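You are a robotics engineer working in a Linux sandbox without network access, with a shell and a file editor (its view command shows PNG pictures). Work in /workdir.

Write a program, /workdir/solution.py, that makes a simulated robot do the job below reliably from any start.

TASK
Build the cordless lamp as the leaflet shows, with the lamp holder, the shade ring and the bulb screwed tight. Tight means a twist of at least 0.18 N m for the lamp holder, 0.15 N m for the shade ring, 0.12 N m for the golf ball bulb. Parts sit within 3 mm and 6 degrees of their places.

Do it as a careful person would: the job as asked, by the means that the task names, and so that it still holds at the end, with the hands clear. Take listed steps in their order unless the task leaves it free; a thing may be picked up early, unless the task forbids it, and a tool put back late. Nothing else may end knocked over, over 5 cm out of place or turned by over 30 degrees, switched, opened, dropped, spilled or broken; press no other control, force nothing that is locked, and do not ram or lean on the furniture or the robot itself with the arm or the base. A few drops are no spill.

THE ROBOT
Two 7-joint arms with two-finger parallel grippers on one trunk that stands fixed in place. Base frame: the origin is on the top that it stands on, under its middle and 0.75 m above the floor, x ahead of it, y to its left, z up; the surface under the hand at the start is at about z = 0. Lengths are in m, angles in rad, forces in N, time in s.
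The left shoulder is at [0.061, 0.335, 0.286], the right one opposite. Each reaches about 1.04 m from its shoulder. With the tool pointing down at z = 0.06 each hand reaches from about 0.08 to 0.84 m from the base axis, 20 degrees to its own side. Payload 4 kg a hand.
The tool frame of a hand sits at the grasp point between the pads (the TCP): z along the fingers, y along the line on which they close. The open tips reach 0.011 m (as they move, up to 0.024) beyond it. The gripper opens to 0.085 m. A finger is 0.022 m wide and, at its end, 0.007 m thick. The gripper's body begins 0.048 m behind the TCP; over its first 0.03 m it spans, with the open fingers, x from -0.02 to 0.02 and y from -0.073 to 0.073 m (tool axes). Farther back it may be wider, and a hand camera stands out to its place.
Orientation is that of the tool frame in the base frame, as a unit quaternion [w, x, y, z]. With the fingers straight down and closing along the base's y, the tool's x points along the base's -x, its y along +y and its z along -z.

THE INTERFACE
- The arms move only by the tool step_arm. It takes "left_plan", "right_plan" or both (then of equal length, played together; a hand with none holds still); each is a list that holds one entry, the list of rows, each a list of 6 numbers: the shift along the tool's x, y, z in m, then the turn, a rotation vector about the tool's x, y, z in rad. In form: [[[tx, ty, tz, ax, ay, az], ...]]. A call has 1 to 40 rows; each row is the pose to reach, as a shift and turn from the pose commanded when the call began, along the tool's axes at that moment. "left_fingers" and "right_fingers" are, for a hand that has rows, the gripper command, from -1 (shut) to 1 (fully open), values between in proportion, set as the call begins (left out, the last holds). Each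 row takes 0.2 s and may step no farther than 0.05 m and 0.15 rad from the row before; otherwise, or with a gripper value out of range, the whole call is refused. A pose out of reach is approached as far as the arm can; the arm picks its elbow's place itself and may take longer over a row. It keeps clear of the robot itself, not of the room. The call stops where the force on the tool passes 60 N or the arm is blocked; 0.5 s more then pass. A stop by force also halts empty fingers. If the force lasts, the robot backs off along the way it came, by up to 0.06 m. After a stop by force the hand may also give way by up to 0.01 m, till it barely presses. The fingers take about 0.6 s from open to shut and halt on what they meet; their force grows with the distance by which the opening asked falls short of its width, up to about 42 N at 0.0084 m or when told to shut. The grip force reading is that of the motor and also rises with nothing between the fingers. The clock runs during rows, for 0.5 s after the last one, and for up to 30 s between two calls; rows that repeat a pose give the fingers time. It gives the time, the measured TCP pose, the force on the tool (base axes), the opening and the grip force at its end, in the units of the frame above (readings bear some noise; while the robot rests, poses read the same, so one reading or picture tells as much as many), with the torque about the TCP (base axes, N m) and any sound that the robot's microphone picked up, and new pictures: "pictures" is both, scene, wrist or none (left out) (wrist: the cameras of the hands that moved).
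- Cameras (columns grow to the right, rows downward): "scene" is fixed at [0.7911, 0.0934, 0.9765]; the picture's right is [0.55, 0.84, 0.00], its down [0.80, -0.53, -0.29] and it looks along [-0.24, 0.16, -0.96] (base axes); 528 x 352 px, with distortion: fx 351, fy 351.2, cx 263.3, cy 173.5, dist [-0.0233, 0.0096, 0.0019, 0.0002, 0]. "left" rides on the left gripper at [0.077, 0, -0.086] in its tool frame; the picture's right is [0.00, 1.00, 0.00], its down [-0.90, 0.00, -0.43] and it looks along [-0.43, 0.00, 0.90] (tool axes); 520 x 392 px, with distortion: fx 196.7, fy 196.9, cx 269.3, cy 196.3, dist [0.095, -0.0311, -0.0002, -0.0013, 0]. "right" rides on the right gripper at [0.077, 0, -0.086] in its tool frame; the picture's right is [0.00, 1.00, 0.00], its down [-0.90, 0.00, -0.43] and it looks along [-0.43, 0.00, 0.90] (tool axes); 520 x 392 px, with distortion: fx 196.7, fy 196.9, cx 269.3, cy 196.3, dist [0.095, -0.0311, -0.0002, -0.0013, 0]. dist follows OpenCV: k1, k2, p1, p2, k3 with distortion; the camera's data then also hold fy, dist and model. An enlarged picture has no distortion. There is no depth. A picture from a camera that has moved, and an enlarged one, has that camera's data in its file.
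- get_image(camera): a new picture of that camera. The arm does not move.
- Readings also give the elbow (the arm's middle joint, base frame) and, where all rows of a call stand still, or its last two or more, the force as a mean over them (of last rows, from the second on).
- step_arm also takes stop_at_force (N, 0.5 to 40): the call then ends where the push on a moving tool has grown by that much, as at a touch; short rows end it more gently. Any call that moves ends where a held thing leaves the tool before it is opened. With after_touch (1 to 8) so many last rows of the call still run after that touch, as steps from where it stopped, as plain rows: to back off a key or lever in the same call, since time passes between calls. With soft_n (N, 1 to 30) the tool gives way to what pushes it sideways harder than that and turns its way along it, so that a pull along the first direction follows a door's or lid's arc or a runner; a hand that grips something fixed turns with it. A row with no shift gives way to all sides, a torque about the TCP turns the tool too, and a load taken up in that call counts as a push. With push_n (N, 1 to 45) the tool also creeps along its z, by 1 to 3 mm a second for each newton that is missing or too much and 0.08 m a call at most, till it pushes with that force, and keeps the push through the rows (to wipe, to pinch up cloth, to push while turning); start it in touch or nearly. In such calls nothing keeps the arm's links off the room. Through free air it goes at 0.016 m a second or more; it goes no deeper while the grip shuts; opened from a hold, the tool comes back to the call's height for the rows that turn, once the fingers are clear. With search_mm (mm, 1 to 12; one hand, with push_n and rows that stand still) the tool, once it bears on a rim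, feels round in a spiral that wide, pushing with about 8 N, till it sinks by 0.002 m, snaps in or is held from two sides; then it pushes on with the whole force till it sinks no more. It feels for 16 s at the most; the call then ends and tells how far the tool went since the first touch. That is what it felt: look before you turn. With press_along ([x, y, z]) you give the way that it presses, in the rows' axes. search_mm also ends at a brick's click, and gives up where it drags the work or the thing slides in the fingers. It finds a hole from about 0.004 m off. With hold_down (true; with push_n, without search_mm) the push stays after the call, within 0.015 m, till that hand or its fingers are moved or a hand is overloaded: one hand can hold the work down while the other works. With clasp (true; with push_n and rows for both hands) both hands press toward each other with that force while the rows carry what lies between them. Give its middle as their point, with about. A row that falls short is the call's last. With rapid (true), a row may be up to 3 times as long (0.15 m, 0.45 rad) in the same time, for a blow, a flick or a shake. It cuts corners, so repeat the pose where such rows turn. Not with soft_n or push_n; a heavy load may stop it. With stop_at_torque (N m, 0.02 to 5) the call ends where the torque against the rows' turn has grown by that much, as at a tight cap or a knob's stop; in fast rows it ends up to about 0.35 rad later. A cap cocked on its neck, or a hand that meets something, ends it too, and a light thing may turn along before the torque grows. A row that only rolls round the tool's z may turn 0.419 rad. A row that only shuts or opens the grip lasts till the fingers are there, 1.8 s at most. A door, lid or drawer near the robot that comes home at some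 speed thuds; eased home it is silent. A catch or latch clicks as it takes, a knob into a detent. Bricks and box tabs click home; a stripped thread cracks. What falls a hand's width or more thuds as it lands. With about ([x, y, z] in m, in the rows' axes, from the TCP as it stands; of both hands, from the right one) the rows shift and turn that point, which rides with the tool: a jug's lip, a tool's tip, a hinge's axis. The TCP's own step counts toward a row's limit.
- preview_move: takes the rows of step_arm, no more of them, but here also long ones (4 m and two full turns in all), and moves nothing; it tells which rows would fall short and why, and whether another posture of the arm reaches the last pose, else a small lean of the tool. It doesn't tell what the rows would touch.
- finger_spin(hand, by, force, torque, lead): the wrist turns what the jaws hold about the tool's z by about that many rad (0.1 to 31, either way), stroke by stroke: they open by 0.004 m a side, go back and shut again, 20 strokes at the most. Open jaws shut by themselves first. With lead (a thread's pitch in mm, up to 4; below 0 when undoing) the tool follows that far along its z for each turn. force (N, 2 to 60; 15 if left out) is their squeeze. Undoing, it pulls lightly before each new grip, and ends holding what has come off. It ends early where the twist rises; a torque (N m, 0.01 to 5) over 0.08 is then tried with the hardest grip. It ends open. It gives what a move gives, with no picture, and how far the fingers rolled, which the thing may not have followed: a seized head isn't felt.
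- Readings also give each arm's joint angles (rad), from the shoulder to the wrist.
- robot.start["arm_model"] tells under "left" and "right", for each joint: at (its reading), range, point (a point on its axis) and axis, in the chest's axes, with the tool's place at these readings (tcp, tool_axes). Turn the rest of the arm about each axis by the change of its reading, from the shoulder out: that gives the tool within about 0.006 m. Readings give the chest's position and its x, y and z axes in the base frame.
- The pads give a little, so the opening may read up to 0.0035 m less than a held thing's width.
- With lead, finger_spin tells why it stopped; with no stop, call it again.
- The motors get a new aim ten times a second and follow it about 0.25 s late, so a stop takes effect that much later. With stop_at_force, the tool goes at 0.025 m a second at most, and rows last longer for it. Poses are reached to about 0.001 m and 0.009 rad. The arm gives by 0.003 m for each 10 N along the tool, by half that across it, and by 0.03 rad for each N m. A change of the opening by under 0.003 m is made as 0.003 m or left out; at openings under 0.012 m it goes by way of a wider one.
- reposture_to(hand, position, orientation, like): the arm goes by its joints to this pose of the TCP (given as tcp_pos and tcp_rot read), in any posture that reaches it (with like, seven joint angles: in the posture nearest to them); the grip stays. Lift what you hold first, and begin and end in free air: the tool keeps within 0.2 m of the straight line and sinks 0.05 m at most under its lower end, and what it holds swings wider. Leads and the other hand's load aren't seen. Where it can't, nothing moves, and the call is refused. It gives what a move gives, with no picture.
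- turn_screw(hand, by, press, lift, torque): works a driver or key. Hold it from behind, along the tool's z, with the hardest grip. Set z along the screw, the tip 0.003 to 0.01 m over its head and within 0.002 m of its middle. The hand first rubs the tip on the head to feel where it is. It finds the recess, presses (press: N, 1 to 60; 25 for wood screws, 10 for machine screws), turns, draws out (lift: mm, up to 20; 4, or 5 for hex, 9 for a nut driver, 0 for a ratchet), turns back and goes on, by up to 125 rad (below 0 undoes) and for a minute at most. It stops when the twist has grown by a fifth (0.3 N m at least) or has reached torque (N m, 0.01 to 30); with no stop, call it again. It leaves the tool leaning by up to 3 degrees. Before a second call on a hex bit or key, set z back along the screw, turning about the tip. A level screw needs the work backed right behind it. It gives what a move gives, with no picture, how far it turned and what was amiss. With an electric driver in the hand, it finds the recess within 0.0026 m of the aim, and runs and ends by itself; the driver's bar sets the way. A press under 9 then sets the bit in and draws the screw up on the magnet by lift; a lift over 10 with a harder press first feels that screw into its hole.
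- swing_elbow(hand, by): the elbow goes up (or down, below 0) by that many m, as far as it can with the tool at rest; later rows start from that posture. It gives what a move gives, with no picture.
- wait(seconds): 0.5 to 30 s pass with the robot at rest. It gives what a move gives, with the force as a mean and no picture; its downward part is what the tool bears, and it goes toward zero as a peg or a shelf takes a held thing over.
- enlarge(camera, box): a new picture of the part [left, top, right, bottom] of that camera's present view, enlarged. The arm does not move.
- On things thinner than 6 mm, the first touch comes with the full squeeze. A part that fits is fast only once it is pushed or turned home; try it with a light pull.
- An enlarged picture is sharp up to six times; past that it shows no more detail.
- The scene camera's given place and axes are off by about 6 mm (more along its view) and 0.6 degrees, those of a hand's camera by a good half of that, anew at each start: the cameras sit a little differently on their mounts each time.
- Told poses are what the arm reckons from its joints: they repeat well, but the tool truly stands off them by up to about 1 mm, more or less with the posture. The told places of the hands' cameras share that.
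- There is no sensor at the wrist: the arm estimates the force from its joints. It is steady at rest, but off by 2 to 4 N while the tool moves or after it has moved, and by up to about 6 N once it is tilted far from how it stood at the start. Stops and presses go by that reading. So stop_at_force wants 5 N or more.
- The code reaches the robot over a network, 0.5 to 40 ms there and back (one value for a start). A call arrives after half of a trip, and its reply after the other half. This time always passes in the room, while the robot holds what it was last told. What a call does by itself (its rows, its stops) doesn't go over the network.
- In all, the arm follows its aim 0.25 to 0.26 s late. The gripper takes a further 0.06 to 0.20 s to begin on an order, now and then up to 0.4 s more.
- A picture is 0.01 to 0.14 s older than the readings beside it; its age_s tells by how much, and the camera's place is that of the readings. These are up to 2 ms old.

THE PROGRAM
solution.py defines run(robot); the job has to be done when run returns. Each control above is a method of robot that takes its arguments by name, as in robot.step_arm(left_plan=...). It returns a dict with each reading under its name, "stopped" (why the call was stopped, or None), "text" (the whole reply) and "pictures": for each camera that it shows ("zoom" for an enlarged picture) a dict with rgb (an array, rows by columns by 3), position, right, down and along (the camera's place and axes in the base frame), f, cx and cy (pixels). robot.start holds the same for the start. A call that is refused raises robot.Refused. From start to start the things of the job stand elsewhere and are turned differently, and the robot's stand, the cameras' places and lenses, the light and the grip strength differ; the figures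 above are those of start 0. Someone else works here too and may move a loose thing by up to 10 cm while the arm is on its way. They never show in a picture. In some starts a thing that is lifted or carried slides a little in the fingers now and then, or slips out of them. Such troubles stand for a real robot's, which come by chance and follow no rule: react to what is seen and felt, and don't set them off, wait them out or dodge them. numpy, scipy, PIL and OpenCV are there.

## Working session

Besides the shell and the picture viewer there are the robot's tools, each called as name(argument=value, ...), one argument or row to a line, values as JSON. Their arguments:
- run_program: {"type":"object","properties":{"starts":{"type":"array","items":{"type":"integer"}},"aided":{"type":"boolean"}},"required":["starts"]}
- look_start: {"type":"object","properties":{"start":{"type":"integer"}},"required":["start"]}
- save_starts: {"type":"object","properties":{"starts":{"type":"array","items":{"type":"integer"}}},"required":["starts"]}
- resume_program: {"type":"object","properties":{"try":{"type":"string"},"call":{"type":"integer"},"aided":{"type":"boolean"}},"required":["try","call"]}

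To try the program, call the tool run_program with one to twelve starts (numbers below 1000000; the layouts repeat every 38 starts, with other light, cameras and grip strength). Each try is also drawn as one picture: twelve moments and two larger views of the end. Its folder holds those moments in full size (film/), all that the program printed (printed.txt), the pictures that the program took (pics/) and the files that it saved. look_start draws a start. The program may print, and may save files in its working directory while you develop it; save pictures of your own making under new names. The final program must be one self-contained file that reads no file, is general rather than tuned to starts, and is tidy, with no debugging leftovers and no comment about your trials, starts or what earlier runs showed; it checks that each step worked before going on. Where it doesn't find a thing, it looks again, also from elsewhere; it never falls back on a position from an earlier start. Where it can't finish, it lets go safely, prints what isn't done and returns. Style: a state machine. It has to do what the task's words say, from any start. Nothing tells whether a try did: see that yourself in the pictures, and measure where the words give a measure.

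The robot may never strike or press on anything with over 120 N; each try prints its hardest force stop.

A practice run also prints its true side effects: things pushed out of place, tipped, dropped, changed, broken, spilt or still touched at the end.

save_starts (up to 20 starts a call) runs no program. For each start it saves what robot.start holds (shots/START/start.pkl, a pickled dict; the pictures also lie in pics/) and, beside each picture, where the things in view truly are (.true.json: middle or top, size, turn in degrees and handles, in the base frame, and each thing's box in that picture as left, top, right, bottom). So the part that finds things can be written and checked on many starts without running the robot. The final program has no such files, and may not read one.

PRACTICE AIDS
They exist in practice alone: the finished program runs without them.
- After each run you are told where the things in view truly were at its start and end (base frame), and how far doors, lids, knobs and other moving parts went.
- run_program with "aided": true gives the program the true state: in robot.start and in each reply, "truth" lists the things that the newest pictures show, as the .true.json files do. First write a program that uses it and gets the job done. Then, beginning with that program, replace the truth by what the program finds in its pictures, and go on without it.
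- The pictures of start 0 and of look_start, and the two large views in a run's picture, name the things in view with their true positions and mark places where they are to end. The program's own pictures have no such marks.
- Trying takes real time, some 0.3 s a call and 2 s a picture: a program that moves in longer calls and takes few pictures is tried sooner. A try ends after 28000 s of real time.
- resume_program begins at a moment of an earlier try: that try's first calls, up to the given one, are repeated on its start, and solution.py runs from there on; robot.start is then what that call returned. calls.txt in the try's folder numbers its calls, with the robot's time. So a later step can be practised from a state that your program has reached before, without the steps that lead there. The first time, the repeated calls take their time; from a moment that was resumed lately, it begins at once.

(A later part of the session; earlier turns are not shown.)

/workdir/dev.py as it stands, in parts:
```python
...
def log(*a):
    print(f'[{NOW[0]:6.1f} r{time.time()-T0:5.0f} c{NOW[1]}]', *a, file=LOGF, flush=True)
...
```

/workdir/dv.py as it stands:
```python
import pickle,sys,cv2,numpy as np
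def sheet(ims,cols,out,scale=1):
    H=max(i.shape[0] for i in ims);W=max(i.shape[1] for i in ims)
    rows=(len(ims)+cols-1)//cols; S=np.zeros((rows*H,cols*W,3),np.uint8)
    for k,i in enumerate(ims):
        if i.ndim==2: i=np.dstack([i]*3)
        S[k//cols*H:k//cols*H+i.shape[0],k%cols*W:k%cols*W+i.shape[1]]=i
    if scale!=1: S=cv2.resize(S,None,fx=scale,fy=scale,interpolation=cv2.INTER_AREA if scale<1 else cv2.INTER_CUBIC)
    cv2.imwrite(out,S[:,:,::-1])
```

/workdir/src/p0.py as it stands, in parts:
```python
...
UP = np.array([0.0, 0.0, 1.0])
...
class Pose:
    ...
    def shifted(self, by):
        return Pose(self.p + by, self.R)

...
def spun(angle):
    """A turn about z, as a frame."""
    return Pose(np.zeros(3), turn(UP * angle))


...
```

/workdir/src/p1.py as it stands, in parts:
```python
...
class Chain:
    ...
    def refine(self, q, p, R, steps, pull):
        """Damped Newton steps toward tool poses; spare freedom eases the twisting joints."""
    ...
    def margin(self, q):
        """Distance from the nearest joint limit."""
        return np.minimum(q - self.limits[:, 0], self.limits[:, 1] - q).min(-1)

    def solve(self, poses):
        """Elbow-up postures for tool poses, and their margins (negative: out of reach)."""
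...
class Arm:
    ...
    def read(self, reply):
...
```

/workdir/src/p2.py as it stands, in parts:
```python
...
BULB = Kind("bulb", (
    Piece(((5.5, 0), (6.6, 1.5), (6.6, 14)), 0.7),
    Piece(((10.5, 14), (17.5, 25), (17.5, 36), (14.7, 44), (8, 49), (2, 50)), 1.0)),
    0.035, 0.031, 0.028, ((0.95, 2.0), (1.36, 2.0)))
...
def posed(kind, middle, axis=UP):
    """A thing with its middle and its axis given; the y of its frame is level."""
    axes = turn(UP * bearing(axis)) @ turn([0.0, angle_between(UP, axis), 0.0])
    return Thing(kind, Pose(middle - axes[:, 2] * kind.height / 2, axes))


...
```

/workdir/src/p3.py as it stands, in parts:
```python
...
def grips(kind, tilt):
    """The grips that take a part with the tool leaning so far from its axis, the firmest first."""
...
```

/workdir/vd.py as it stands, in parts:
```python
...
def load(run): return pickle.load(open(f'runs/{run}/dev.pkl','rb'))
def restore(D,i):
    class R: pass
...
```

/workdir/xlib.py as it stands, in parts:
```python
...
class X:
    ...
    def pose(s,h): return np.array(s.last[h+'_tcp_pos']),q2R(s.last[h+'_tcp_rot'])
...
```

```bash
cd /workdir && cat > t20.py <<'E'
from vd import *
D=load('021_start7'); j=restore(D,len(D['snap'])-2)
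for x,z in ((0.45,0.45),(0.55,0.45),(0.62,0.45)):
 for lean in (0.6,0.9):
  for a in j.arms:
    sg=np.sign(a.chain.shoulder[1])
    bulb=posed(BULB,np.array([x,0,z]),np.array([0,sg,0.])).pose@spun(sg*lean)
    for way,spin in ((1,0),(-1,math.pi)):
        poses=[bulb@spun(spin)@next(grips(BULB,way*t)).pose for t in np.radians([105,90,75,60,45,30,15,0])]
        q,m=a.chain.solve(poses[:1]); Q=[q[0]]
        for p in poses[1:]:
            q,miss=a.chain.refine(q,p.p[None],p.R[None],8,0.0); Q.append(q[0])
        print(x,z,lean,a.side,way,'z',poses[1].R[:,2],a.chain.margin(np.array(Q)).min().round(2),Q[1],Q[-1],'cam',poses[-1].R[:,0])
    o=[b for b in j.arms if b is not a][0]
    for spin in (math.pi/2,-math.pi/2):
        p=bulb@spun(spin).shifted(UP*-0.012); q,m=o.chain.solve([p,p.shifted(p.R[:,2]*-0.06)]); print('     idle',round(spin,1),m,q[1],'cam',p.R[:,0])
E
python3 t20.py
```

```text
0.45 0.45 0.6 left 1 z [-0.56  0.   -0.83] -0.84 [ 0.39  1.08  0.26 -0.26 -0.88  2.75 -2.55] [ 0.24  0.42  0.32  1.96 -1.62  1.7  -1.39] cam [-0.56  0.   -0.83]
0.45 0.45 0.6 left -1 z [-0.56  0.   -0.83] -0.84 [ 0.39  1.08  0.26 -0.26 -0.88  2.75  0.59] [ 0.24  0.42  0.33  1.96 -1.62  1.7   1.75] cam [ 0.56 -0.    0.83]
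     idle 1.6 [0.1 0.1] [-0.19  0.42  0.01  1.92 -1.43  1.72 -2.96] cam [-0.83  0.    0.56]
     idle -1.6 [0.43 0.33] [-0.19  0.42  0.01  1.92 -1.43  1.72  0.18] cam [ 0.83 -0.   -0.56]
0.45 0.45 0.6 right 1 z [-0.56 -0.   -0.83] -0.84 [ 0.39  1.08  0.26 -0.26 -0.88  2.75 -2.55] [ 0.23  0.41  0.32  1.96 -1.62  1.7  -1.39] cam [-0.56 -0.   -0.83]
0.45 0.45 0.6 right -1 z [-0.56 -0.   -0.83] -0.84 [ 0.39  1.08  0.26 -0.26 -0.88  2.75  0.59] [ 0.24  0.41  0.32  1.96 -1.62  1.7   1.75] cam [0.56 0.   0.83]
     idle 1.6 [0.43 0.33] [-0.19  0.42  0.01  1.92 -1.43  1.71  0.18] cam [ 0.83  0.   -0.56]
     idle -1.6 [0.1 0.1] [-0.19  0.42  0.01  1.92 -1.43  1.71 -2.96] cam [-0.83 -0.    0.56]
0.45 0.45 0.9 left 1 z [-0.78  0.   -0.62] -2.18 [ 0.37  0.98  1.01 -0.02 -1.67  2.87 -2.47] [-0.36  1.84  0.49 -1.93 -1.79  1.1  -4.  ] cam [-0.78  0.   -0.62]
0.45 0.45 0.9 left -1 z [-0.78  0.   -0.62] -2.18 [ 0.37  0.98  1.01 -0.02 -1.67  2.87  0.67] [-0.36  1.84  0.49 -1.93 -1.79  1.1  -0.86] cam [ 0.78 -0.    0.62]
     idle 1.6 [0.03 0.03] [-0.19  0.42  0.01  1.92 -1.43  1.72  3.03] cam [-0.62 -0.    0.78]
     idle -1.6 [0.43 0.33] [-0.19  0.42  0.01  1.92 -1.43  1.72 -0.12] cam [ 0.62  0.   -0.78]
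0.45 0.45 0.9 right 1 z [-0.78 -0.   -0.62] -2.18 [ 0.37  0.98  1.01 -0.02 -1.67  2.87 -2.47] [-0.35  1.84  0.48 -1.93 -1.78  1.11 -4.  ] cam [-0.78 -0.   -0.62]
0.45 0.45 0.9 right -1 z [-0.78 -0.   -0.62] -2.18 [ 0.37  0.98  1.01 -0.02 -1.67  2.87  0.67] [-0.35  1.84  0.48 -1.93 -1.78  1.11 -0.86] cam [0.78 0.   0.62]
     idle 1.6 [0.43 0.33] [-0.19  0.42  0.01  1.92 -1.43  1.71 -0.12] cam [ 0.62 -0.   -0.78]
     idle -1.6 [0.03 0.03] [-0.19  0.42  0.01  1.92 -1.43  1.71  3.03] cam [-0.62  0.    0.78]
0.55 0.45 0.6 left 1 z [-0.56  0.   -0.83] -1.87 [ 0.42  1.16  0.08 -0.26 -0.37  2.8  -2.22] [ 0.33  1.83 -0.53 -1.62 -1.24  2.01 -3.37] cam [-0.56  0.   -0.83]
0.55 0.45 0.6 left -1 z [-0.56  0.   -0.83] -1.87 [ 0.42  1.16  0.08 -0.26 -0.37  2.8   0.92] [ 0.33  1.83 -0.53 -1.62 -1.24  2.01 -0.23] cam [ 0.56 -0.    0.83]
     idle 1.6 [-0.06 -0.06] [-0.15  0.6   0.02  1.58 -1.48  1.71 -3.12] cam [-0.83  0.    0.56]
     idle -1.6 [0.43 0.34] [-0.15  0.61  0.02  1.58 -1.48  1.71  0.02] cam [ 0.83 -0.   -0.56]
0.55 0.45 0.6 right 1 z [-0.56 -0.   -0.83] -1.87 [ 0.42  1.16  0.08 -0.26 -0.37  2.8  -2.22] [ 0.34  1.83 -0.54 -1.62 -1.23  2.01 -3.37] cam [-0.56 -0.   -0.83]
0.55 0.45 0.6 right -1 z [-0.56 -0.   -0.83] -1.87 [ 0.42  1.16  0.08 -0.26 -0.37  2.8   0.92] [ 0.34  1.83 -0.54 -1.62 -1.23  2.01 -0.23] cam [0.56 0.   0.83]
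     idle 1.6 [0.43 0.34] [-0.15  0.6   0.01  1.58 -1.48  1.71  0.02] cam [ 0.83  0.   -0.56]
     idle -1.6 [-0.06 -0.06] [-0.15  0.6   0.01  1.58 -1.48  1.71 -3.12] cam [-0.83 -0.    0.56]
0.55 0.45 0.9 left 1 z [-0.78  0.   -0.62] -0.86 [ 0.37  0.97  1.58  0.12 -1.11  2.89 -1.35] [ 0.64  0.83  1.13  1.63 -2.09  2.2  -2.02] cam [-0.78  0.   -0.62]
0.55 0.45 0.9 left -1 z [-0.78  0.   -0.62] -0.86 [ 0.37  0.97  1.58  0.12 -1.11  2.89  1.79] [ 0.64  0.83  1.13  1.63 -2.09  2.2   1.12] cam [ 0.78 -0.    0.62]
     idle 1.6 [0.18 0.19] [-0.15  0.6   0.02  1.58 -1.48  1.71  2.87] cam [-0.62 -0.    0.78]
     idle -1.6 [0.43 0.34] [-0.15  0.61  0.02  1.58 -1.48  1.71 -0.28] cam [ 0.62  0.   -0.78]
0.55 0.45 0.9 right 1 z [-0.78 -0.   -0.62] -0.86 [ 0.37  0.97  1.58  0.12 -1.11  2.9  -1.35] [ 0.64  0.83  1.14  1.63 -2.1   2.2  -2.02] cam [-0.78 -0.   -0.62]
0.55 0.45 0.9 right -1 z [-0.78 -0.   -0.62] -0.86 [ 0.37  0.97  1.58  0.12 -1.11  2.9   1.79] [ 0.64  0.84  1.14  1.63 -2.1   2.2   1.12] cam [0.78 0.   0.62]
     idle 1.6 [0.43 0.34] [-0.15  0.6   0.01  1.58 -1.48  1.71 -0.28] cam [ 0.62 -0.   -0.78]
     idle -1.6 [0.18 0.19] [-0.15  0.6   0.01  1.58 -1.48  1.71  2.87] cam [-0.62  0.    0.78]
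0.62 0.45 0.6 left 1 z [-0.56  0.   -0.83] -1.59 [ 0.43  1.2   0.03 -0.26 -0.2   2.79 -2.09] [ 0.29  1.77 -0.54 -1.34 -1.16  1.94 -3.15] cam [-0.56  0.   -0.83]
0.62 0.45 0.6 left -1 z [-0.56  0.   -0.83] -1.59 [ 0.43  1.2   0.03 -0.26 -0.2   2.79  1.05] [ 0.29  1.77 -0.54 -1.34 -1.16  1.94 -0.01] cam [ 0.56 -0.    0.83]
     idle 1.6 [0.02 0.03] [-0.12  0.75  0.04  1.3  -1.53  1.71  3.03] cam [-0.83  0.    0.56]
     idle -1.6 [0.42 0.33] [-0.12  0.75  0.04  1.3  -1.53  1.71 -0.12] cam [ 0.83 -0.   -0.56]
0.62 0.45 0.6 right 1 z [-0.56 -0.   -0.83] -1.59 [ 0.43  1.2   0.03 -0.26 -0.2   2.79 -2.09] [ 0.29  1.77 -0.54 -1.34 -1.16  1.95 -3.15] cam [-0.56 -0.   -0.83]
0.62 0.45 0.6 right -1 z [-0.56 -0.   -0.83] -1.59 [ 0.43  1.2   0.03 -0.26 -0.2   2.79  1.05] [ 0.29  1.77 -0.54 -1.34 -1.16  1.95 -0.01] cam [0.56 0.   0.83]
     idle 1.6 [0.42 0.33] [-0.12  0.75  0.04  1.3  -1.53  1.71 -0.12] cam [ 0.83  0.   -0.56]
     idle -1.6 [0.02 0.03] [-0.12  0.75  0.04  1.3  -1.53  1.71  3.03] cam [-0.83 -0.    0.56]
0.62 0.45 0.9 left 1 z [-0.78  0.   -0.62] -1.55 [ 0.34  0.99  1.64  0.17 -0.99  2.85 -1.16] [-0.45  1.57  0.96 -1.3  -2.44  0.93 -3.23] cam [-0.78  0.   -0.62]
0.62 0.45 0.9 left -1 z [-0.78  0.   -0.62] -1.55 [ 0.34  0.99  1.64  0.17 -0.99  2.85  1.98] [-0.42  1.61  0.87 -1.3  -2.33  0.98 -0.15] cam [ 0.78 -0.    0.62]
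     idle 1.6 [0.32 0.33] [-0.12  0.75  0.04  1.3  -1.53  1.71  2.73] cam [-0.62 -0.    0.78]
     idle -1.6 [0.42 0.33] [-0.12  0.75  0.04  1.3  -1.53  1.71 -0.42] cam [ 0.62  0.   -0.78]
0.62 0.45 0.9 right 1 z [-0.78 -0.   -0.62] -1.56 [ 0.35  0.99  1.66  0.18 -1.    2.85 -1.16] [-0.22  1.78  0.42 -1.31 -1.89  1.28 -3.48] cam [-0.78 -0.   -0.62]
0.62 0.45 0.9 right -1 z [-0.78 -0.   -0.62] -0.93 [ 0.35  0.99  1.65  0.18 -1.    2.85  1.98] [ 0.49  0.91  1.    1.35 -2.17  2.08  1.  ] cam [0.78 0.   0.62]
     idle 1.6 [0.42 0.33] [-0.12  0.75  0.04  1.3  -1.53  1.71 -0.42] cam [ 0.62 -0.   -0.78]
     idle -1.6 [0.32 0.33] [-0.12  0.75  0.04  1.3  -1.53  1.71  2.73] cam [-0.62  0.    0.78]
```

View /workdir/runs/021_start5/film.png

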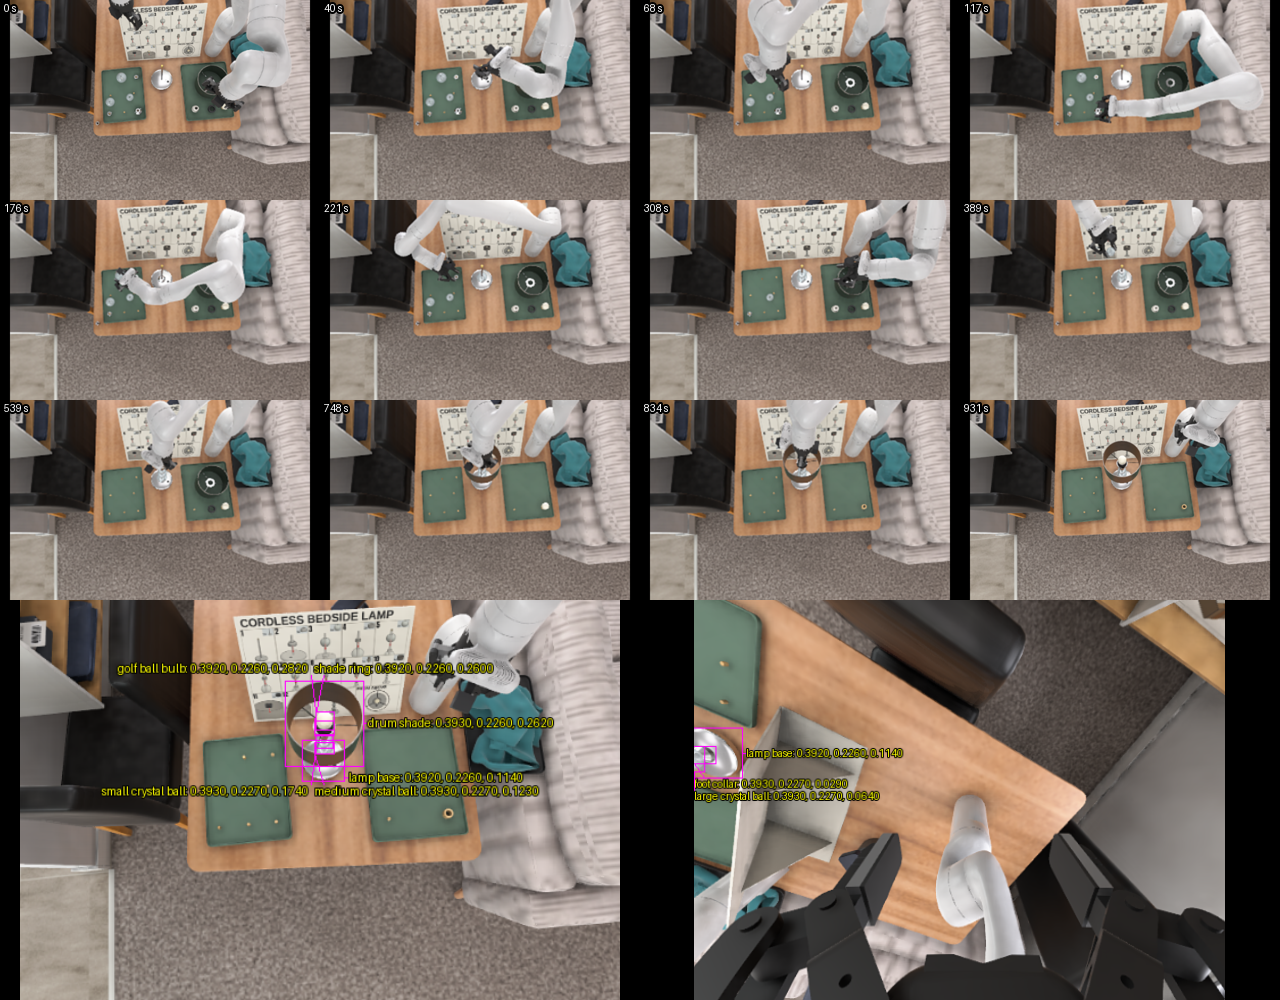

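```bash
cd /workdir && sed -i 's/spun(sg\*lean)/spun(-sg*lean)/; s/for a in j.arms:/for a in j.arms[:1]:/; s/((0.45,0.45),(0.55,0.45),(0.62,0.45))/((0.5,0.46),(0.58,0.46))/; s/(0.6,0.9)/(0.8,1.1)/' t20.py && python3 t20.py
```

```text
0.5 0.46 0.8 left 1 z [ 0.72 -0.   -0.7 ] 0.15 [ 0.99  0.17 -0.    1.45  0.73  1.14 -2.75] [ 0.47  0.55  0.69  1.79 -1.75  1.89 -0.12] cam [ 0.72 -0.   -0.7 ]
0.5 0.46 0.8 left -1 z [ 0.72 -0.   -0.7 ] 0.03 [ 0.99  0.17 -0.    1.45  0.73  1.14  0.39] [ 0.47  0.55  0.69  1.79 -1.75  1.89  3.02] cam [-0.72  0.    0.7 ]
     idle 1.6 [0.43 0.33] [-0.16  0.5   0.01  1.75 -1.46  1.71 -1.66] cam [-0.7   0.   -0.72]
     idle -1.6 [0.43 0.33] [-0.16  0.5   0.01  1.75 -1.46  1.71  1.48] cam [ 0.7  -0.    0.72]
0.5 0.46 1.1 left 1 z [ 0.89 -0.   -0.45] -0.28 [1.15 0.14 0.02 1.74 1.19 1.04 3.04] [ 0.41  0.53  0.59  1.78  1.42 -1.84  3.33] cam [ 0.89 -0.   -0.45]
0.5 0.46 1.1 left -1 z [ 0.89 -0.   -0.45] 0.2 [ 1.15  0.14  0.02  1.74  1.19  1.04 -0.1 ] [ 0.41  0.53  0.59  1.78  1.42 -1.84  0.19] cam [-0.89  0.    0.45]
     idle 1.6 [0.43 0.33] [-0.16  0.5   0.01  1.75 -1.46  1.71 -1.36] cam [-0.45  0.   -0.89]
     idle -1.6 [0.43 0.33] [-0.16  0.5   0.01  1.75 -1.46  1.71  1.78] cam [ 0.45 -0.    0.89]
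0.58 0.46 0.8 left 1 z [ 0.72 -0.   -0.7 ] 0.39 [ 0.83  0.29 -0.02  1.3   0.67  1.07 -2.6 ] [-0.31  0.71 -0.53  1.46 -1.33  1.3  -0.25] cam [ 0.72 -0.   -0.7 ]
0.58 0.46 0.8 left -1 z [ 0.72 -0.   -0.7 ] 0.17 [ 0.83  0.29 -0.02  1.3   0.67  1.07  0.54] [-0.31  0.71 -0.53  1.46 -1.33  1.3   2.89] cam [-0.72  0.    0.7 ]
     idle 1.6 [0.43 0.33] [-0.13  0.65  0.03  1.46 -1.51  1.71 -1.8 ] cam [-0.7   0.   -0.72]
     idle -1.6 [0.43 0.33] [-0.13  0.65  0.03  1.46 -1.51  1.71  1.34] cam [ 0.7  -0.    0.72]
0.58 0.46 1.1 left 1 z [ 0.89 -0.   -0.45] -0.08 [ 0.97  0.23  0.03  1.62  1.18  0.89 -3.13] [-0.43  1.66 -2.28  1.46  0.91  0.91 -1.41] cam [ 0.89 -0.   -0.45]
0.58 0.46 1.1 left -1 z [ 0.89 -0.   -0.45] 0.54 [0.97 0.23 0.03 1.62 1.18 0.89 0.01] [-0.43  1.66 -2.28  1.46  0.91  0.91  1.73] cam [-0.89  0.    0.45]
     idle 1.6 [0.43 0.33] [-0.13  0.65  0.03  1.46 -1.51  1.71 -1.5 ] cam [-0.45  0.   -0.89]
     idle -1.6 [0.43 0.33] [-0.13  0.65  0.03  1.46 -1.51  1.71  1.64] cam [ 0.45 -0.    0.89]
```

```bash
cd /workdir && cat > t20.py <<'E'
from vd import *
D=load('021_start7'); j=restore(D,len(D['snap'])-2)
a,o=j.arms; C=[]
for x,y,az,el,lean in product((0.45,0.52,0.6),(0.0,-0.06,0.06),(0,-0.25,0.25),(0,0.2,0.4),(0.6,0.8,1.0,1.3,1.57)):
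    ax=np.array([-math.sin(az)*math.cos(el),math.cos(az)*math.cos(el),math.sin(el)])
    C.append(((x,y,az,el,lean),posed(BULB,np.array([x,y,0.46+0.2*el]),ax).pose@spun(-lean)))
M=np.full(len(C),9.); info=[]
for way,spin in ((1,0),(-1,math.pi)):
    q=None
    for t in np.radians(np.arange(105,-1,-5)):
        g=spun(spin)@next(grips(BULB,way*t)).pose; P=[b@g for _,b in C]
        if q is None: q,m=a.chain.solve(P); M=np.minimum(M,m); info.append(q.copy())
        q,miss=a.chain.refine(q,np.array([p.p for p in P]),np.array([p.R for p in P]),3,0.0)
        M=np.minimum.reduce([M,a.chain.margin(q),q[:,5]-0.2,np.where(miss<0.001,9,-1)])
    info.append(q.copy())
for back in (0.012,0.07):
    q,m=o.chain.solve([b@spun(-math.pi/2).shifted(UP*-back) for _,b in C]); M=np.minimum.reduce([M,m,q[:,5]-0.2])
info.append(q)
for i in np.argsort(-M)[:8]: print(C[i][0],M[i].round(2),*[x[i].round(1) for x in info])
for i in [i for i in np.argsort(-M) if C[i][0][1:4]==(0,0,0)][:3]: print(C[i][0],M[i].round(2),*[x[i].round(1) for x in info])
E
python3 t20.py
```

```text
(0.6, 0.0, 0, 0, 0.6) 0.33 [ 0.9  0.6  0.   0.7  0.6  1.6 -2.4] [-0.4  0.8 -0.8  1.4 -1.2  1.2 -0.5] [0.9 0.6 0.  0.7 0.6 1.6 0.8] [-0.4  0.8 -0.8  1.4 -1.2  1.2  2.6] [-0.1  0.7  0.   1.4 -1.5  1.7  1.1]
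(0.6, 0.0, 0, 0, 0.8) 0.27 [ 0.9  0.5  0.   1.   0.8  1.4 -2.6] [-0.4  0.8 -0.8  1.4 -1.1  1.2 -0.4] [0.9 0.5 0.  1.  0.8 1.4 0.5] [-0.4  0.8 -0.8  1.4 -1.1  1.2  2.8] [-0.1  0.7  0.   1.4 -1.5  1.7  1.3]
(0.52, 0.0, 0, 0, 0.6) 0.23 [ 1.   0.5  0.   0.9  0.6  1.6 -2.5] [-0.1  0.5 -0.1  1.7 -1.5  1.5 -0.3] [1.  0.5 0.  0.9 0.6 1.6 0.6] [-0.1  0.5 -0.1  1.7 -1.5  1.5  2.8] [-0.2  0.5  0.   1.7 -1.5  1.7  1.2]
(0.52, -0.06, 0, 0, 0.6) 0.23 [ 1.   0.6  0.   0.7  0.6  1.7 -2.5] [-0.2  0.6 -0.5  1.7 -1.5  1.2 -0.3] [1.  0.6 0.  0.7 0.6 1.7 0.6] [-0.2  0.6 -0.5  1.7 -1.5  1.2  2.8] [-0.3  0.6  0.   1.6 -1.4  1.8  1.2]
(0.6, -0.06, 0, 0, 0.8) 0.22 [ 1.   0.7  0.1  0.7  0.8  1.5 -2.6] [-0.5  1.1 -1.3  1.4 -0.6  0.8 -0.6] [1.  0.7 0.1 0.7 0.8 1.5 0.6] [-0.5  1.1 -1.3  1.4 -0.6  0.8  2.5] [-0.2  0.7  0.   1.3 -1.5  1.8  1.3]
(0.45, 0.0, 0, 0, 0.6) 0.14 [ 1.1  0.4  0.   1.1  0.6  1.6 -2.7] [ 0.5  0.4  0.6  1.9 -1.7  1.8 -0.2] [1.1 0.4 0.  1.1 0.6 1.6 0.5] [ 0.5  0.4  0.6  1.9 -1.7  1.8  2.9] [-0.2  0.4  0.   1.9 -1.4  1.7  1.4]
(0.45, -0.06, 0, 0, 0.6) 0.14 [ 1.2  0.5  0.   0.8  0.6  1.7 -2.7] [ 0.3  0.4  0.2  1.9 -1.7  1.5 -0.2] [1.2 0.5 0.  0.8 0.6 1.7 0.5] [ 0.3  0.4  0.2  1.9 -1.7  1.5  2.9] [-0.3  0.4  0.   1.9 -1.3  1.8  1.4]
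(0.52, 0.06, 0.25, 0, 0.6) 0.14 [ 0.9  0.5  0.   0.9  0.6  1.7 -2.7] [ 0.2  0.4  0.5  2.  -1.7  1.7 -0.2] [0.9 0.5 0.  0.9 0.6 1.7 0.5] [ 0.2  0.4  0.5  2.  -1.7  1.7  2.9] [ 0.   0.7  0.   1.3 -1.5  1.8  1.1]
(0.6, 0.0, 0, 0, 0.6) 0.33 [ 0.9  0.6  0.   0.7  0.6  1.6 -2.4] [-0.4  0.8 -0.8  1.4 -1.2  1.2 -0.5] [0.9 0.6 0.  0.7 0.6 1.6 0.8] [-0.4  0.8 -0.8  1.4 -1.2  1.2  2.6] [-0.1  0.7  0.   1.4 -1.5  1.7  1.1]
(0.6, 0.0, 0, 0, 0.8) 0.27 [ 0.9  0.5  0.   1.   0.8  1.4 -2.6] [-0.4  0.8 -0.8  1.4 -1.1  1.2 -0.4] [0.9 0.5 0.  1.  0.8 1.4 0.5] [-0.4  0.8 -0.8  1.4 -1.1  1.2  2.8] [-0.1  0.7  0.   1.4 -1.5  1.7  1.3]
(0.52, 0.0, 0, 0, 0.6) 0.23 [ 1.   0.5  0.   0.9  0.6  1.6 -2.5] [-0.1  0.5 -0.1  1.7 -1.5  1.5 -0.3] [1.  0.5 0.  0.9 0.6 1.6 0.6] [-0.1  0.5 -0.1  1.7 -1.5  1.5  2.8] [-0.2  0.5  0.   1.7 -1.5  1.7  1.2]
```

```bash
cd /workdir && cat > tw.py <<'E'
# twist readings and true angles per screwed part
from vd import *
import re
N=['lamp base','lamp holder','drum shade','shade ring','golf ball bulb']
w=lambda a:int((a+180)%360-180)
for run in sorted(glob.glob('runs/'+sys.argv[1]+'*')):
    D=load(run[5:]); S=D['snap']; L=open(run+'/log.txt').read().split('\n')
    T=[(int(m[1]),float(m[2]),float(m[3])) for l in L if (m:=re.search(r'c(\d+)\] +TWIST (\S+) at (\S+)',l))]
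    first={}; line=run[9:]
    for done,name in ((7,N[1]),(9,N[3]),(10,N[4])):
        I=[i for i,s in enumerate(S) if s['state']=='screw' and s['done']==done]
        if not I or I[-1]+1>=len(S): continue
        lo,hi=S[I[0]]['call'],S[I[-1]+1]['call']
        R=[{x['name']:x['yaw'] for x in r['truth']} for r in D['rec'] if lo<r['call']<=hi]
        if len(R)<2 or N[0] not in R[0] or N[0] not in R[-1]: continue
        a,b=R[0],R[-1]; first[name]=a
        rel=lambda n,p:w(-(b[n]-b[p])+(first[n][n]-first[n][p])+(180 if n==N[4] else 0))
        line+=f"\n   {name[-6:]} base {w(a[N[0]]-b[N[0]])} "+' '.join(f"{n[-4:]} {rel(n,N[0] if n==N[1] else N[1])}" for n in first)+(f" shade {int((b[N[2]]-b[N[0]]+60)%120-60)}" if done>8 else '')+' | '+' '.join('%.2f'%t for c,t,at in T if lo<c<=hi)[-36:]+' @%.2f'%max([at for c,t,at in T if lo<c<=hi]+[0])
    print(line)
E
python3 tw.py 021
```

```text
start0
   holder base 8 lder 48 | 0 0.05 0.08 0.10 0.19 0.32 0.35 0.52 @26.13
   e ring base 0 lder 53 ring 8 shade -19 |  0.02 0.04 0.08 0.01 -0.01 0.12 0.30 @19.10
   l bulb base 6 lder 54 ring 7 bulb -1 shade -19 | 0.07 0.06 0.08 -0.06 0.09 0.20 0.38 @15.96
start1
   holder base 0 lder 42 | 5 0.04 0.04 0.01 0.11 0.20 0.33 0.39 @25.88
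   e ring base 1 lder 43 ring 7 shade -15 | .01 -0.02 0.07 0.07 -0.06 -0.11 0.25 @19.10
   l bulb base 2 lder 44 ring 5 bulb 3 shade -16 | 6 0.03 0.03 0.09 0.10 0.12 0.19 0.32 @15.96
start10
   holder base 2 lder 40 |  0.07 0.05 -0.01 0.09 0.21 0.27 0.36 @25.88
   e ring base 0 lder 44 ring 7 shade 4 | 0.03 -0.02 0.04 0.04 -0.02 0.06 0.32 @19.10
start12
   holder base 0 lder 43 | 5 0.06 0.09 0.03 0.10 0.14 0.18 0.39 @25.88
   e ring base 0 lder 49 ring 8 shade 7 | 0.04 0.01 0.02 -0.03 -0.03 0.08 0.33 @19.10
   l bulb base 5 lder 53 ring 8 bulb 0 shade 3 | 0.00 0.00 0.01 -0.01 0.09 0.20 0.31 @15.96
start2
   holder base 4 lder 37 | -0.05 -0.05 0.12 0.07 0.23 0.27 0.38 @26.13
   e ring base 11 lder 44 ring 12 shade 7 |  -0.07 0.02 0.04 0.05 0.11 0.11 0.25 @19.85
   l bulb base 23 lder 46 ring 12 bulb 1 shade 5 |  -0.03 0.02 0.08 0.16 0.09 0.07 0.27 @16.71
start21
   holder base 50 lder 38 |  -0.08 0.02 0.05 0.06 0.12 0.11 0.38 @28.88
start3
start4
start5
   holder base 2 lder 44 | 1 0.01 0.13 0.11 0.21 0.28 0.29 0.43 @26.13
   e ring base 1 lder 48 ring 8 shade -14 |  0.01 0.03 0.06 0.03 -0.12 0.12 0.35 @19.10
   l bulb base 8 lder 49 ring 8 bulb 1 shade -15 | 5 0.01 0.04 0.17 0.17 0.21 0.20 0.31 @16.71
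start6
   holder base 0 lder 43 | 0.12 -0.09 0.17 -0.01 0.19 0.27 0.42 @25.88
   e ring base 32 lder 56 ring 9 shade -16 | -0.05 0.18 -0.01 0.11 0.17 0.14 0.40 @19.85
   l bulb base 0 lder 59 ring 10 bulb 0 shade -21 | -0.10 0.10 -0.02 -0.05 -0.07 0.29 @15.71
start7
   holder base 2 lder 41 | 9 0.05 0.12 0.05 0.05 0.14 0.26 0.40 @26.88
   e ring base 1 lder 41 ring 8 shade 9 | 0.12 -0.01 0.10 0.00 -0.08 0.03 0.29 @20.10
start9
   holder base 4 lder 42 | 1 0.01 0.05 0.02 0.05 0.22 0.26 0.37 @26.88
   e ring base 14 lder 44 ring 7 shade 1 | .03 -0.03 0.00 -0.05 -0.02 0.16 0.32 @20.10
   l bulb base 3 lder 44 ring 7 bulb 0 shade 1 |  0.08 0.09 -0.02 0.01 0.04 0.20 0.36 @16.71
```

```bash
cd /workdir && cat src/p0.py src/p1.py
```

```text
import math
from collections import Counter
from dataclasses import dataclass
from enum import Enum, auto
from functools import cached_property, lru_cache
from itertools import product

import cv2
import numpy as np
from scipy.optimize import least_squares
from scipy.spatial.transform import Rotation

UP = np.array([0.0, 0.0, 1.0])
FULL_OPEN = 0.085


# ---------------------------------------------------------------- geometry

def turn(vector):
    """Rotation matrix of a rotation vector."""
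    return cv2.Rodrigues(np.asarray(vector, float))[0]


def rotvec(matrix):
    return Rotation.from_matrix(matrix).as_rotvec()


def unit(vector):
    vector = np.asarray(vector, float)
    return vector / np.maximum(np.linalg.norm(vector, axis=-1, keepdims=True), 1e-12)


def angle_between(a, b):
    return math.acos(np.clip(unit(a) @ unit(b), -1.0, 1.0))


def swing(a, b):
    """The smallest rotation that takes direction a to direction b."""
    normal = np.cross(a, b)
    if np.linalg.norm(normal) < 1e-9:
        normal = np.cross(a, [0.6, 0.8, 0.0])
    return turn(unit(normal) * angle_between(a, b))


def bearing(vector):
    return math.atan2(vector[1], vector[0])


def wrap(angle):
    return (angle + math.pi) % (2 * math.pi) - math.pi


def tool_axes(heading, tilt=0.0):
    """Fingers down, then leaned by tilt toward heading, with the camera on that side."""
    return turn(UP * heading) @ turn([0.0, -tilt, 0.0]) @ np.diag([1.0, -1.0, -1.0])


@dataclass(frozen=True)
class Pose:
    """A frame in the base frame: origin p and axes R."""
    p: np.ndarray
    R: np.ndarray

    def __matmul__(self, inner):
        return Pose(self.to_base(inner.p), self.R @ inner.R)

    @property
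    def inverse(self):
        return Pose(-self.p @ self.R, self.R.T)

    def shifted(self, by):
        return Pose(self.p + by, self.R)

    def to_base(self, points):
        return points @ self.R.T + self.p

    def to_local(self, points):
        return (points - self.p) @ self.R

    def near(self, other):
        return np.linalg.norm(self.p - other.p) < 0.005 and np.linalg.norm(rotvec(self.R.T @ other.R)) < 0.05

    def toward(self, other, share):
        return Pose(self.p + share * (other.p - self.p),
                    self.R @ turn(share * rotvec(self.R.T @ other.R)))


def spun(angle):
    """A turn about z, as a frame."""
    return Pose(np.zeros(3), turn(UP * angle))


def level(point, height):
    """The point at this height over another."""
    return np.array([point[0], point[1], height])


def span(a, b):
    """Distance of two points as seen from above."""
    return math.hypot(a[0] - b[0], a[1] - b[1])


# -------------------------------------------------------------------- arms

class Chain:
    """Kinematics of one arm, for many postures at once."""

    def __init__(self, start, side):
        model = start["arm_model"][side]
        chest = Pose(np.array(start["chest position"]), np.array(start["chest axes"]).T)
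        self.zero = np.array(model["at"])
        self.limits = np.array(model["range"])
        self.limits[3, 0] = 0.25  # a nearly straight elbow leaves no reach to spare
        self.points = chest.to_base(np.array(model["point"]))
        self.axes = unit(np.array(model["axis"]) @ chest.R.T)
        self.skew = np.cross(np.eye(3), self.axes[:, None, :])
        self.tool = Pose(chest.to_base(np.array(model["tcp"])), chest.R @ np.array(model["tool_axes"]).T)
        self.shoulder, elbow, wrist = self.points[[1, 3, 5]]
        self.upper = np.linalg.norm(elbow - self.shoulder)
        self.fore = np.linalg.norm(wrist - elbow)
        self.hand = np.linalg.norm(self.tool.p - wrist)
        bent = self.forward(np.array([[0.0, 1.0, 0.0, 1.0, 0.0, 1.0, 0.0]]))
        self.zero_heading = bearing(bent[0][0] - self.shoulder)

    def forward(self, q):
        """Tool positions, tool axes, joint points and joint axes."""
        change = (q - self.zero)[:, :, None, None]
        turns = np.eye(3) + np.sin(change) * self.skew + (1 - np.cos(change)) * (self.skew @ self.skew)
        R, t = np.tile(np.eye(3), (len(q), 1, 1)), np.zeros((len(q), 3))
        points, axes = [], []
        for i, (point, axis) in enumerate(zip(self.points, self.axes)):
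            points.append(R @ point + t)
            axes.append(R @ axis)
            R = R @ turns[:, i]
            t = points[-1] - R @ point
        return R @ self.tool.p + t, R @ self.tool.R, np.stack(points, 1), np.stack(axes, 1)

    def refine(self, q, p, R, steps, pull):
        """Damped Newton steps toward tool poses; spare freedom eases the twisting joints."""
        for _ in range(steps):
            at, axes_at, points, axes = self.forward(q)
            error = np.hstack([p - at, 0.3 * rotvec(R @ axes_at.transpose(0, 2, 1))])
            J = np.concatenate([np.cross(axes, at[:, None] - points), 0.3 * axes], 2).transpose(0, 2, 1)
            inverse = J.transpose(0, 2, 1) @ np.linalg.inv(J @ J.transpose(0, 2, 1) + 1e-5 * np.eye(6))
            ease = -pull * q * [0, 0, 1.0, 0, 0.1, 0, 0]
            step = (inverse @ (error[..., None] - J @ ease[..., None]))[..., 0] + ease
            q = q + step * np.minimum(1.0, 0.4 / np.maximum(abs(step).max(1, keepdims=True), 1e-9))
        at, axes_at = self.forward(q)[:2]
        miss = np.linalg.norm(p - at, axis=1) + 0.3 * np.linalg.norm(rotvec(R @ axes_at.transpose(0, 2, 1)), axis=1)
        return q, miss

    def margin(self, q):
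        """Distance from the nearest joint limit."""
        return np.minimum(q - self.limits[:, 0], self.limits[:, 1] - q).min(-1)

    def solve(self, poses):
        """Elbow-up postures for tool poses, and their margins (negative: out of reach)."""
        p, R = np.array([pose.p for pose in poses]), np.array([pose.R for pose in poses])
        wrist = p - self.hand * R[:, :, 2] - self.shoulder
        reach = np.linalg.norm(wrist, axis=1)
        heading = np.arctan2(wrist[:, 1], wrist[:, 0])
        outward = np.stack([np.cos(heading), np.sin(heading), 0 * heading], 1)
        cosine = (reach ** 2 - self.upper ** 2 - self.fore ** 2) / (2 * self.upper * self.fore)
        q = np.zeros((len(p), 7))
        q[:, 0] = wrap(heading - self.zero_heading) * self.axes[0, 2]
        q[:, 3] = np.arccos(np.clip(cosine, -0.9, 0.99))
        q[:, 1] = np.arccos(wrist[:, 2] / reach) - np.arctan2(
            self.fore * np.sin(q[:, 3]), self.upper + self.fore * np.cos(q[:, 3]))
        q[:, 5] = math.pi - np.arctan2((R[:, :, 2] * outward).sum(1), -R[:, 2, 2]) - q[:, 1] - q[:, 3]
        _, straight, _, axes = self.forward(q)
        rolled = straight.transpose(0, 2, 1) @ R
        q[:, 6] = np.arctan2(rolled[:, 1, 0] - rolled[:, 0, 1], rolled[:, 0, 0] + rolled[:, 1, 1]) \
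            * np.sign((axes[:, 6] * straight[:, :, 2]).sum(1))
        q, _ = self.refine(q, p, R, 14, 0.4)
        q, miss = self.refine(q, p, R, 3, 0.0)
        q = wrap(q)
        return q, np.where(miss < 0.001, self.margin(q), -1.0)


class Arm:
    """One arm: keeps the last readings and the commanded pose, and turns poses into rows."""

    def __init__(self, robot, side):
        self.robot, self.side = robot, side
        self.chain = Chain(robot.start, side)
        self.read(robot.start)
        self.aim = self.pose
        picture = robot.start["pictures"][side]
        self.lens = View(picture, camera_frame(picture))
        self.mount = self.pose.inverse @ self.lens.frame
        self.mount_error = spun(0.0)

    def read(self, reply):
        side = self.side
        w, x, y, z = reply[side + "_tcp_rot"]
        self.pose = Pose(np.array(reply[side + "_tcp_pos"]), Rotation.from_quat([x, y, z, w]).as_matrix())
        self.q = np.array(reply[side + "_joint angles"])
        self.width = reply[side + "_grip_width"]
        self.squeeze = reply[side + "_grasp_force"]
        self.force = np.array(reply[side + "_contact_force"])
        self.moment = np.array(reply[side + "_moment"])
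        self.text = reply["text"]
        self.stopped = reply["stopped"]

    def step(self, poses, width=None, **options):
        """One call through the given poses, a row each. True if it ran to its end."""
        rows = [[*map(float, self.aim.to_local(pose.p)), *map(float, rotvec(self.aim.R.T @ pose.R))]
                for pose in poses]
        return self.send(rows, poses[-1], width, **options)

    def send(self, rows, end, width=None, **options):
        options[self.side + "_plan"] = [rows]
        if width is not None:
            options[self.side + "_fingers"] = float(np.clip(2 * width / FULL_OPEN - 1, -1, 1))
        self.read(self.robot.step_arm(pictures="none", **options))
        done = not self.stopped and "out of reach" not in self.text
        self.aim = end if done else self.pose
        return done

    def follow(self, poses, stride=0.045, settle=0, **options):
        """Goes through the poses on straight legs. True if it got there."""
        rows, last = [], self.aim
        for pose in poses:
            count = max(np.linalg.norm(pose.p - last.p) / stride,
                        np.linalg.norm(rotvec(last.R.T @ pose.R)) / 0.14)
            count = max(1, math.ceil(count - 1e-6))
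            rows += [last.toward(pose, (i + 1) / count) for i in range(count)]
            last = pose
        rows += [last] * settle
        while rows:
            count = 1
            while count < min(len(rows), 40) and np.linalg.norm(rotvec(self.aim.R.T @ rows[count].R)) < 2.8:
                count += 1
            if not self.step(rows[:count], **options):
                return False
            rows = rows[count:]
        return True

    def grip(self, width, rows=3):
        return self.step([self.aim] * rows, width)

    def straighten(self):
        """Brings the elbow back up if it has drifted aside."""
        q, margin = self.chain.solve([self.pose])
        elbows = self.chain.forward(np.vstack([q, self.q]))[2][:, 3]
        if margin[0] > 0 and np.linalg.norm(elbows[0] - elbows[1]) > 0.1:
            self.read(self.robot.swing_elbow(hand=self.side, by=0.3))
            self.aim = self.pose

    def roll(self, angle, stride, advance=0.0):
        """Turns the tool about its z while it advances along it. True if it ran to its end."""
        count = math.ceil(abs(angle) / stride)
        rows = [[0.0, 0.0, float(advance * share), 0.0, 0.0, float(angle * share)]
                for share in np.arange(1, count + 1) / count]
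        return self.send(rows, self.aim @ Pose(UP * advance, turn(UP * angle)))

    def look(self, point=None, half=0.0):
        """A picture of the hand's camera; with a point, enlarged to show so much round it."""
        if point is None:
            picture = self.robot.get_image(camera=self.side)["pictures"][self.side]
        else:
            lens = self.lens
            point = lens.frame.to_base((self.pose @ self.mount @ self.mount_error).to_local(point))
            extent = np.clip(half / lens.pixel_size(point) / lens.size[1], 1 / 12, 0.49) * lens.size
            middle = np.clip(lens.project(point), extent, lens.size - extent)
            box = np.r_[middle - extent, middle + extent].round().astype(int).tolist()
            picture = self.robot.enlarge(camera=self.side, box=box)["pictures"]["zoom"]
        told = camera_frame(picture)
        self.pose = told @ self.mount.inverse
        return View(picture, told @ self.mount_error)
```

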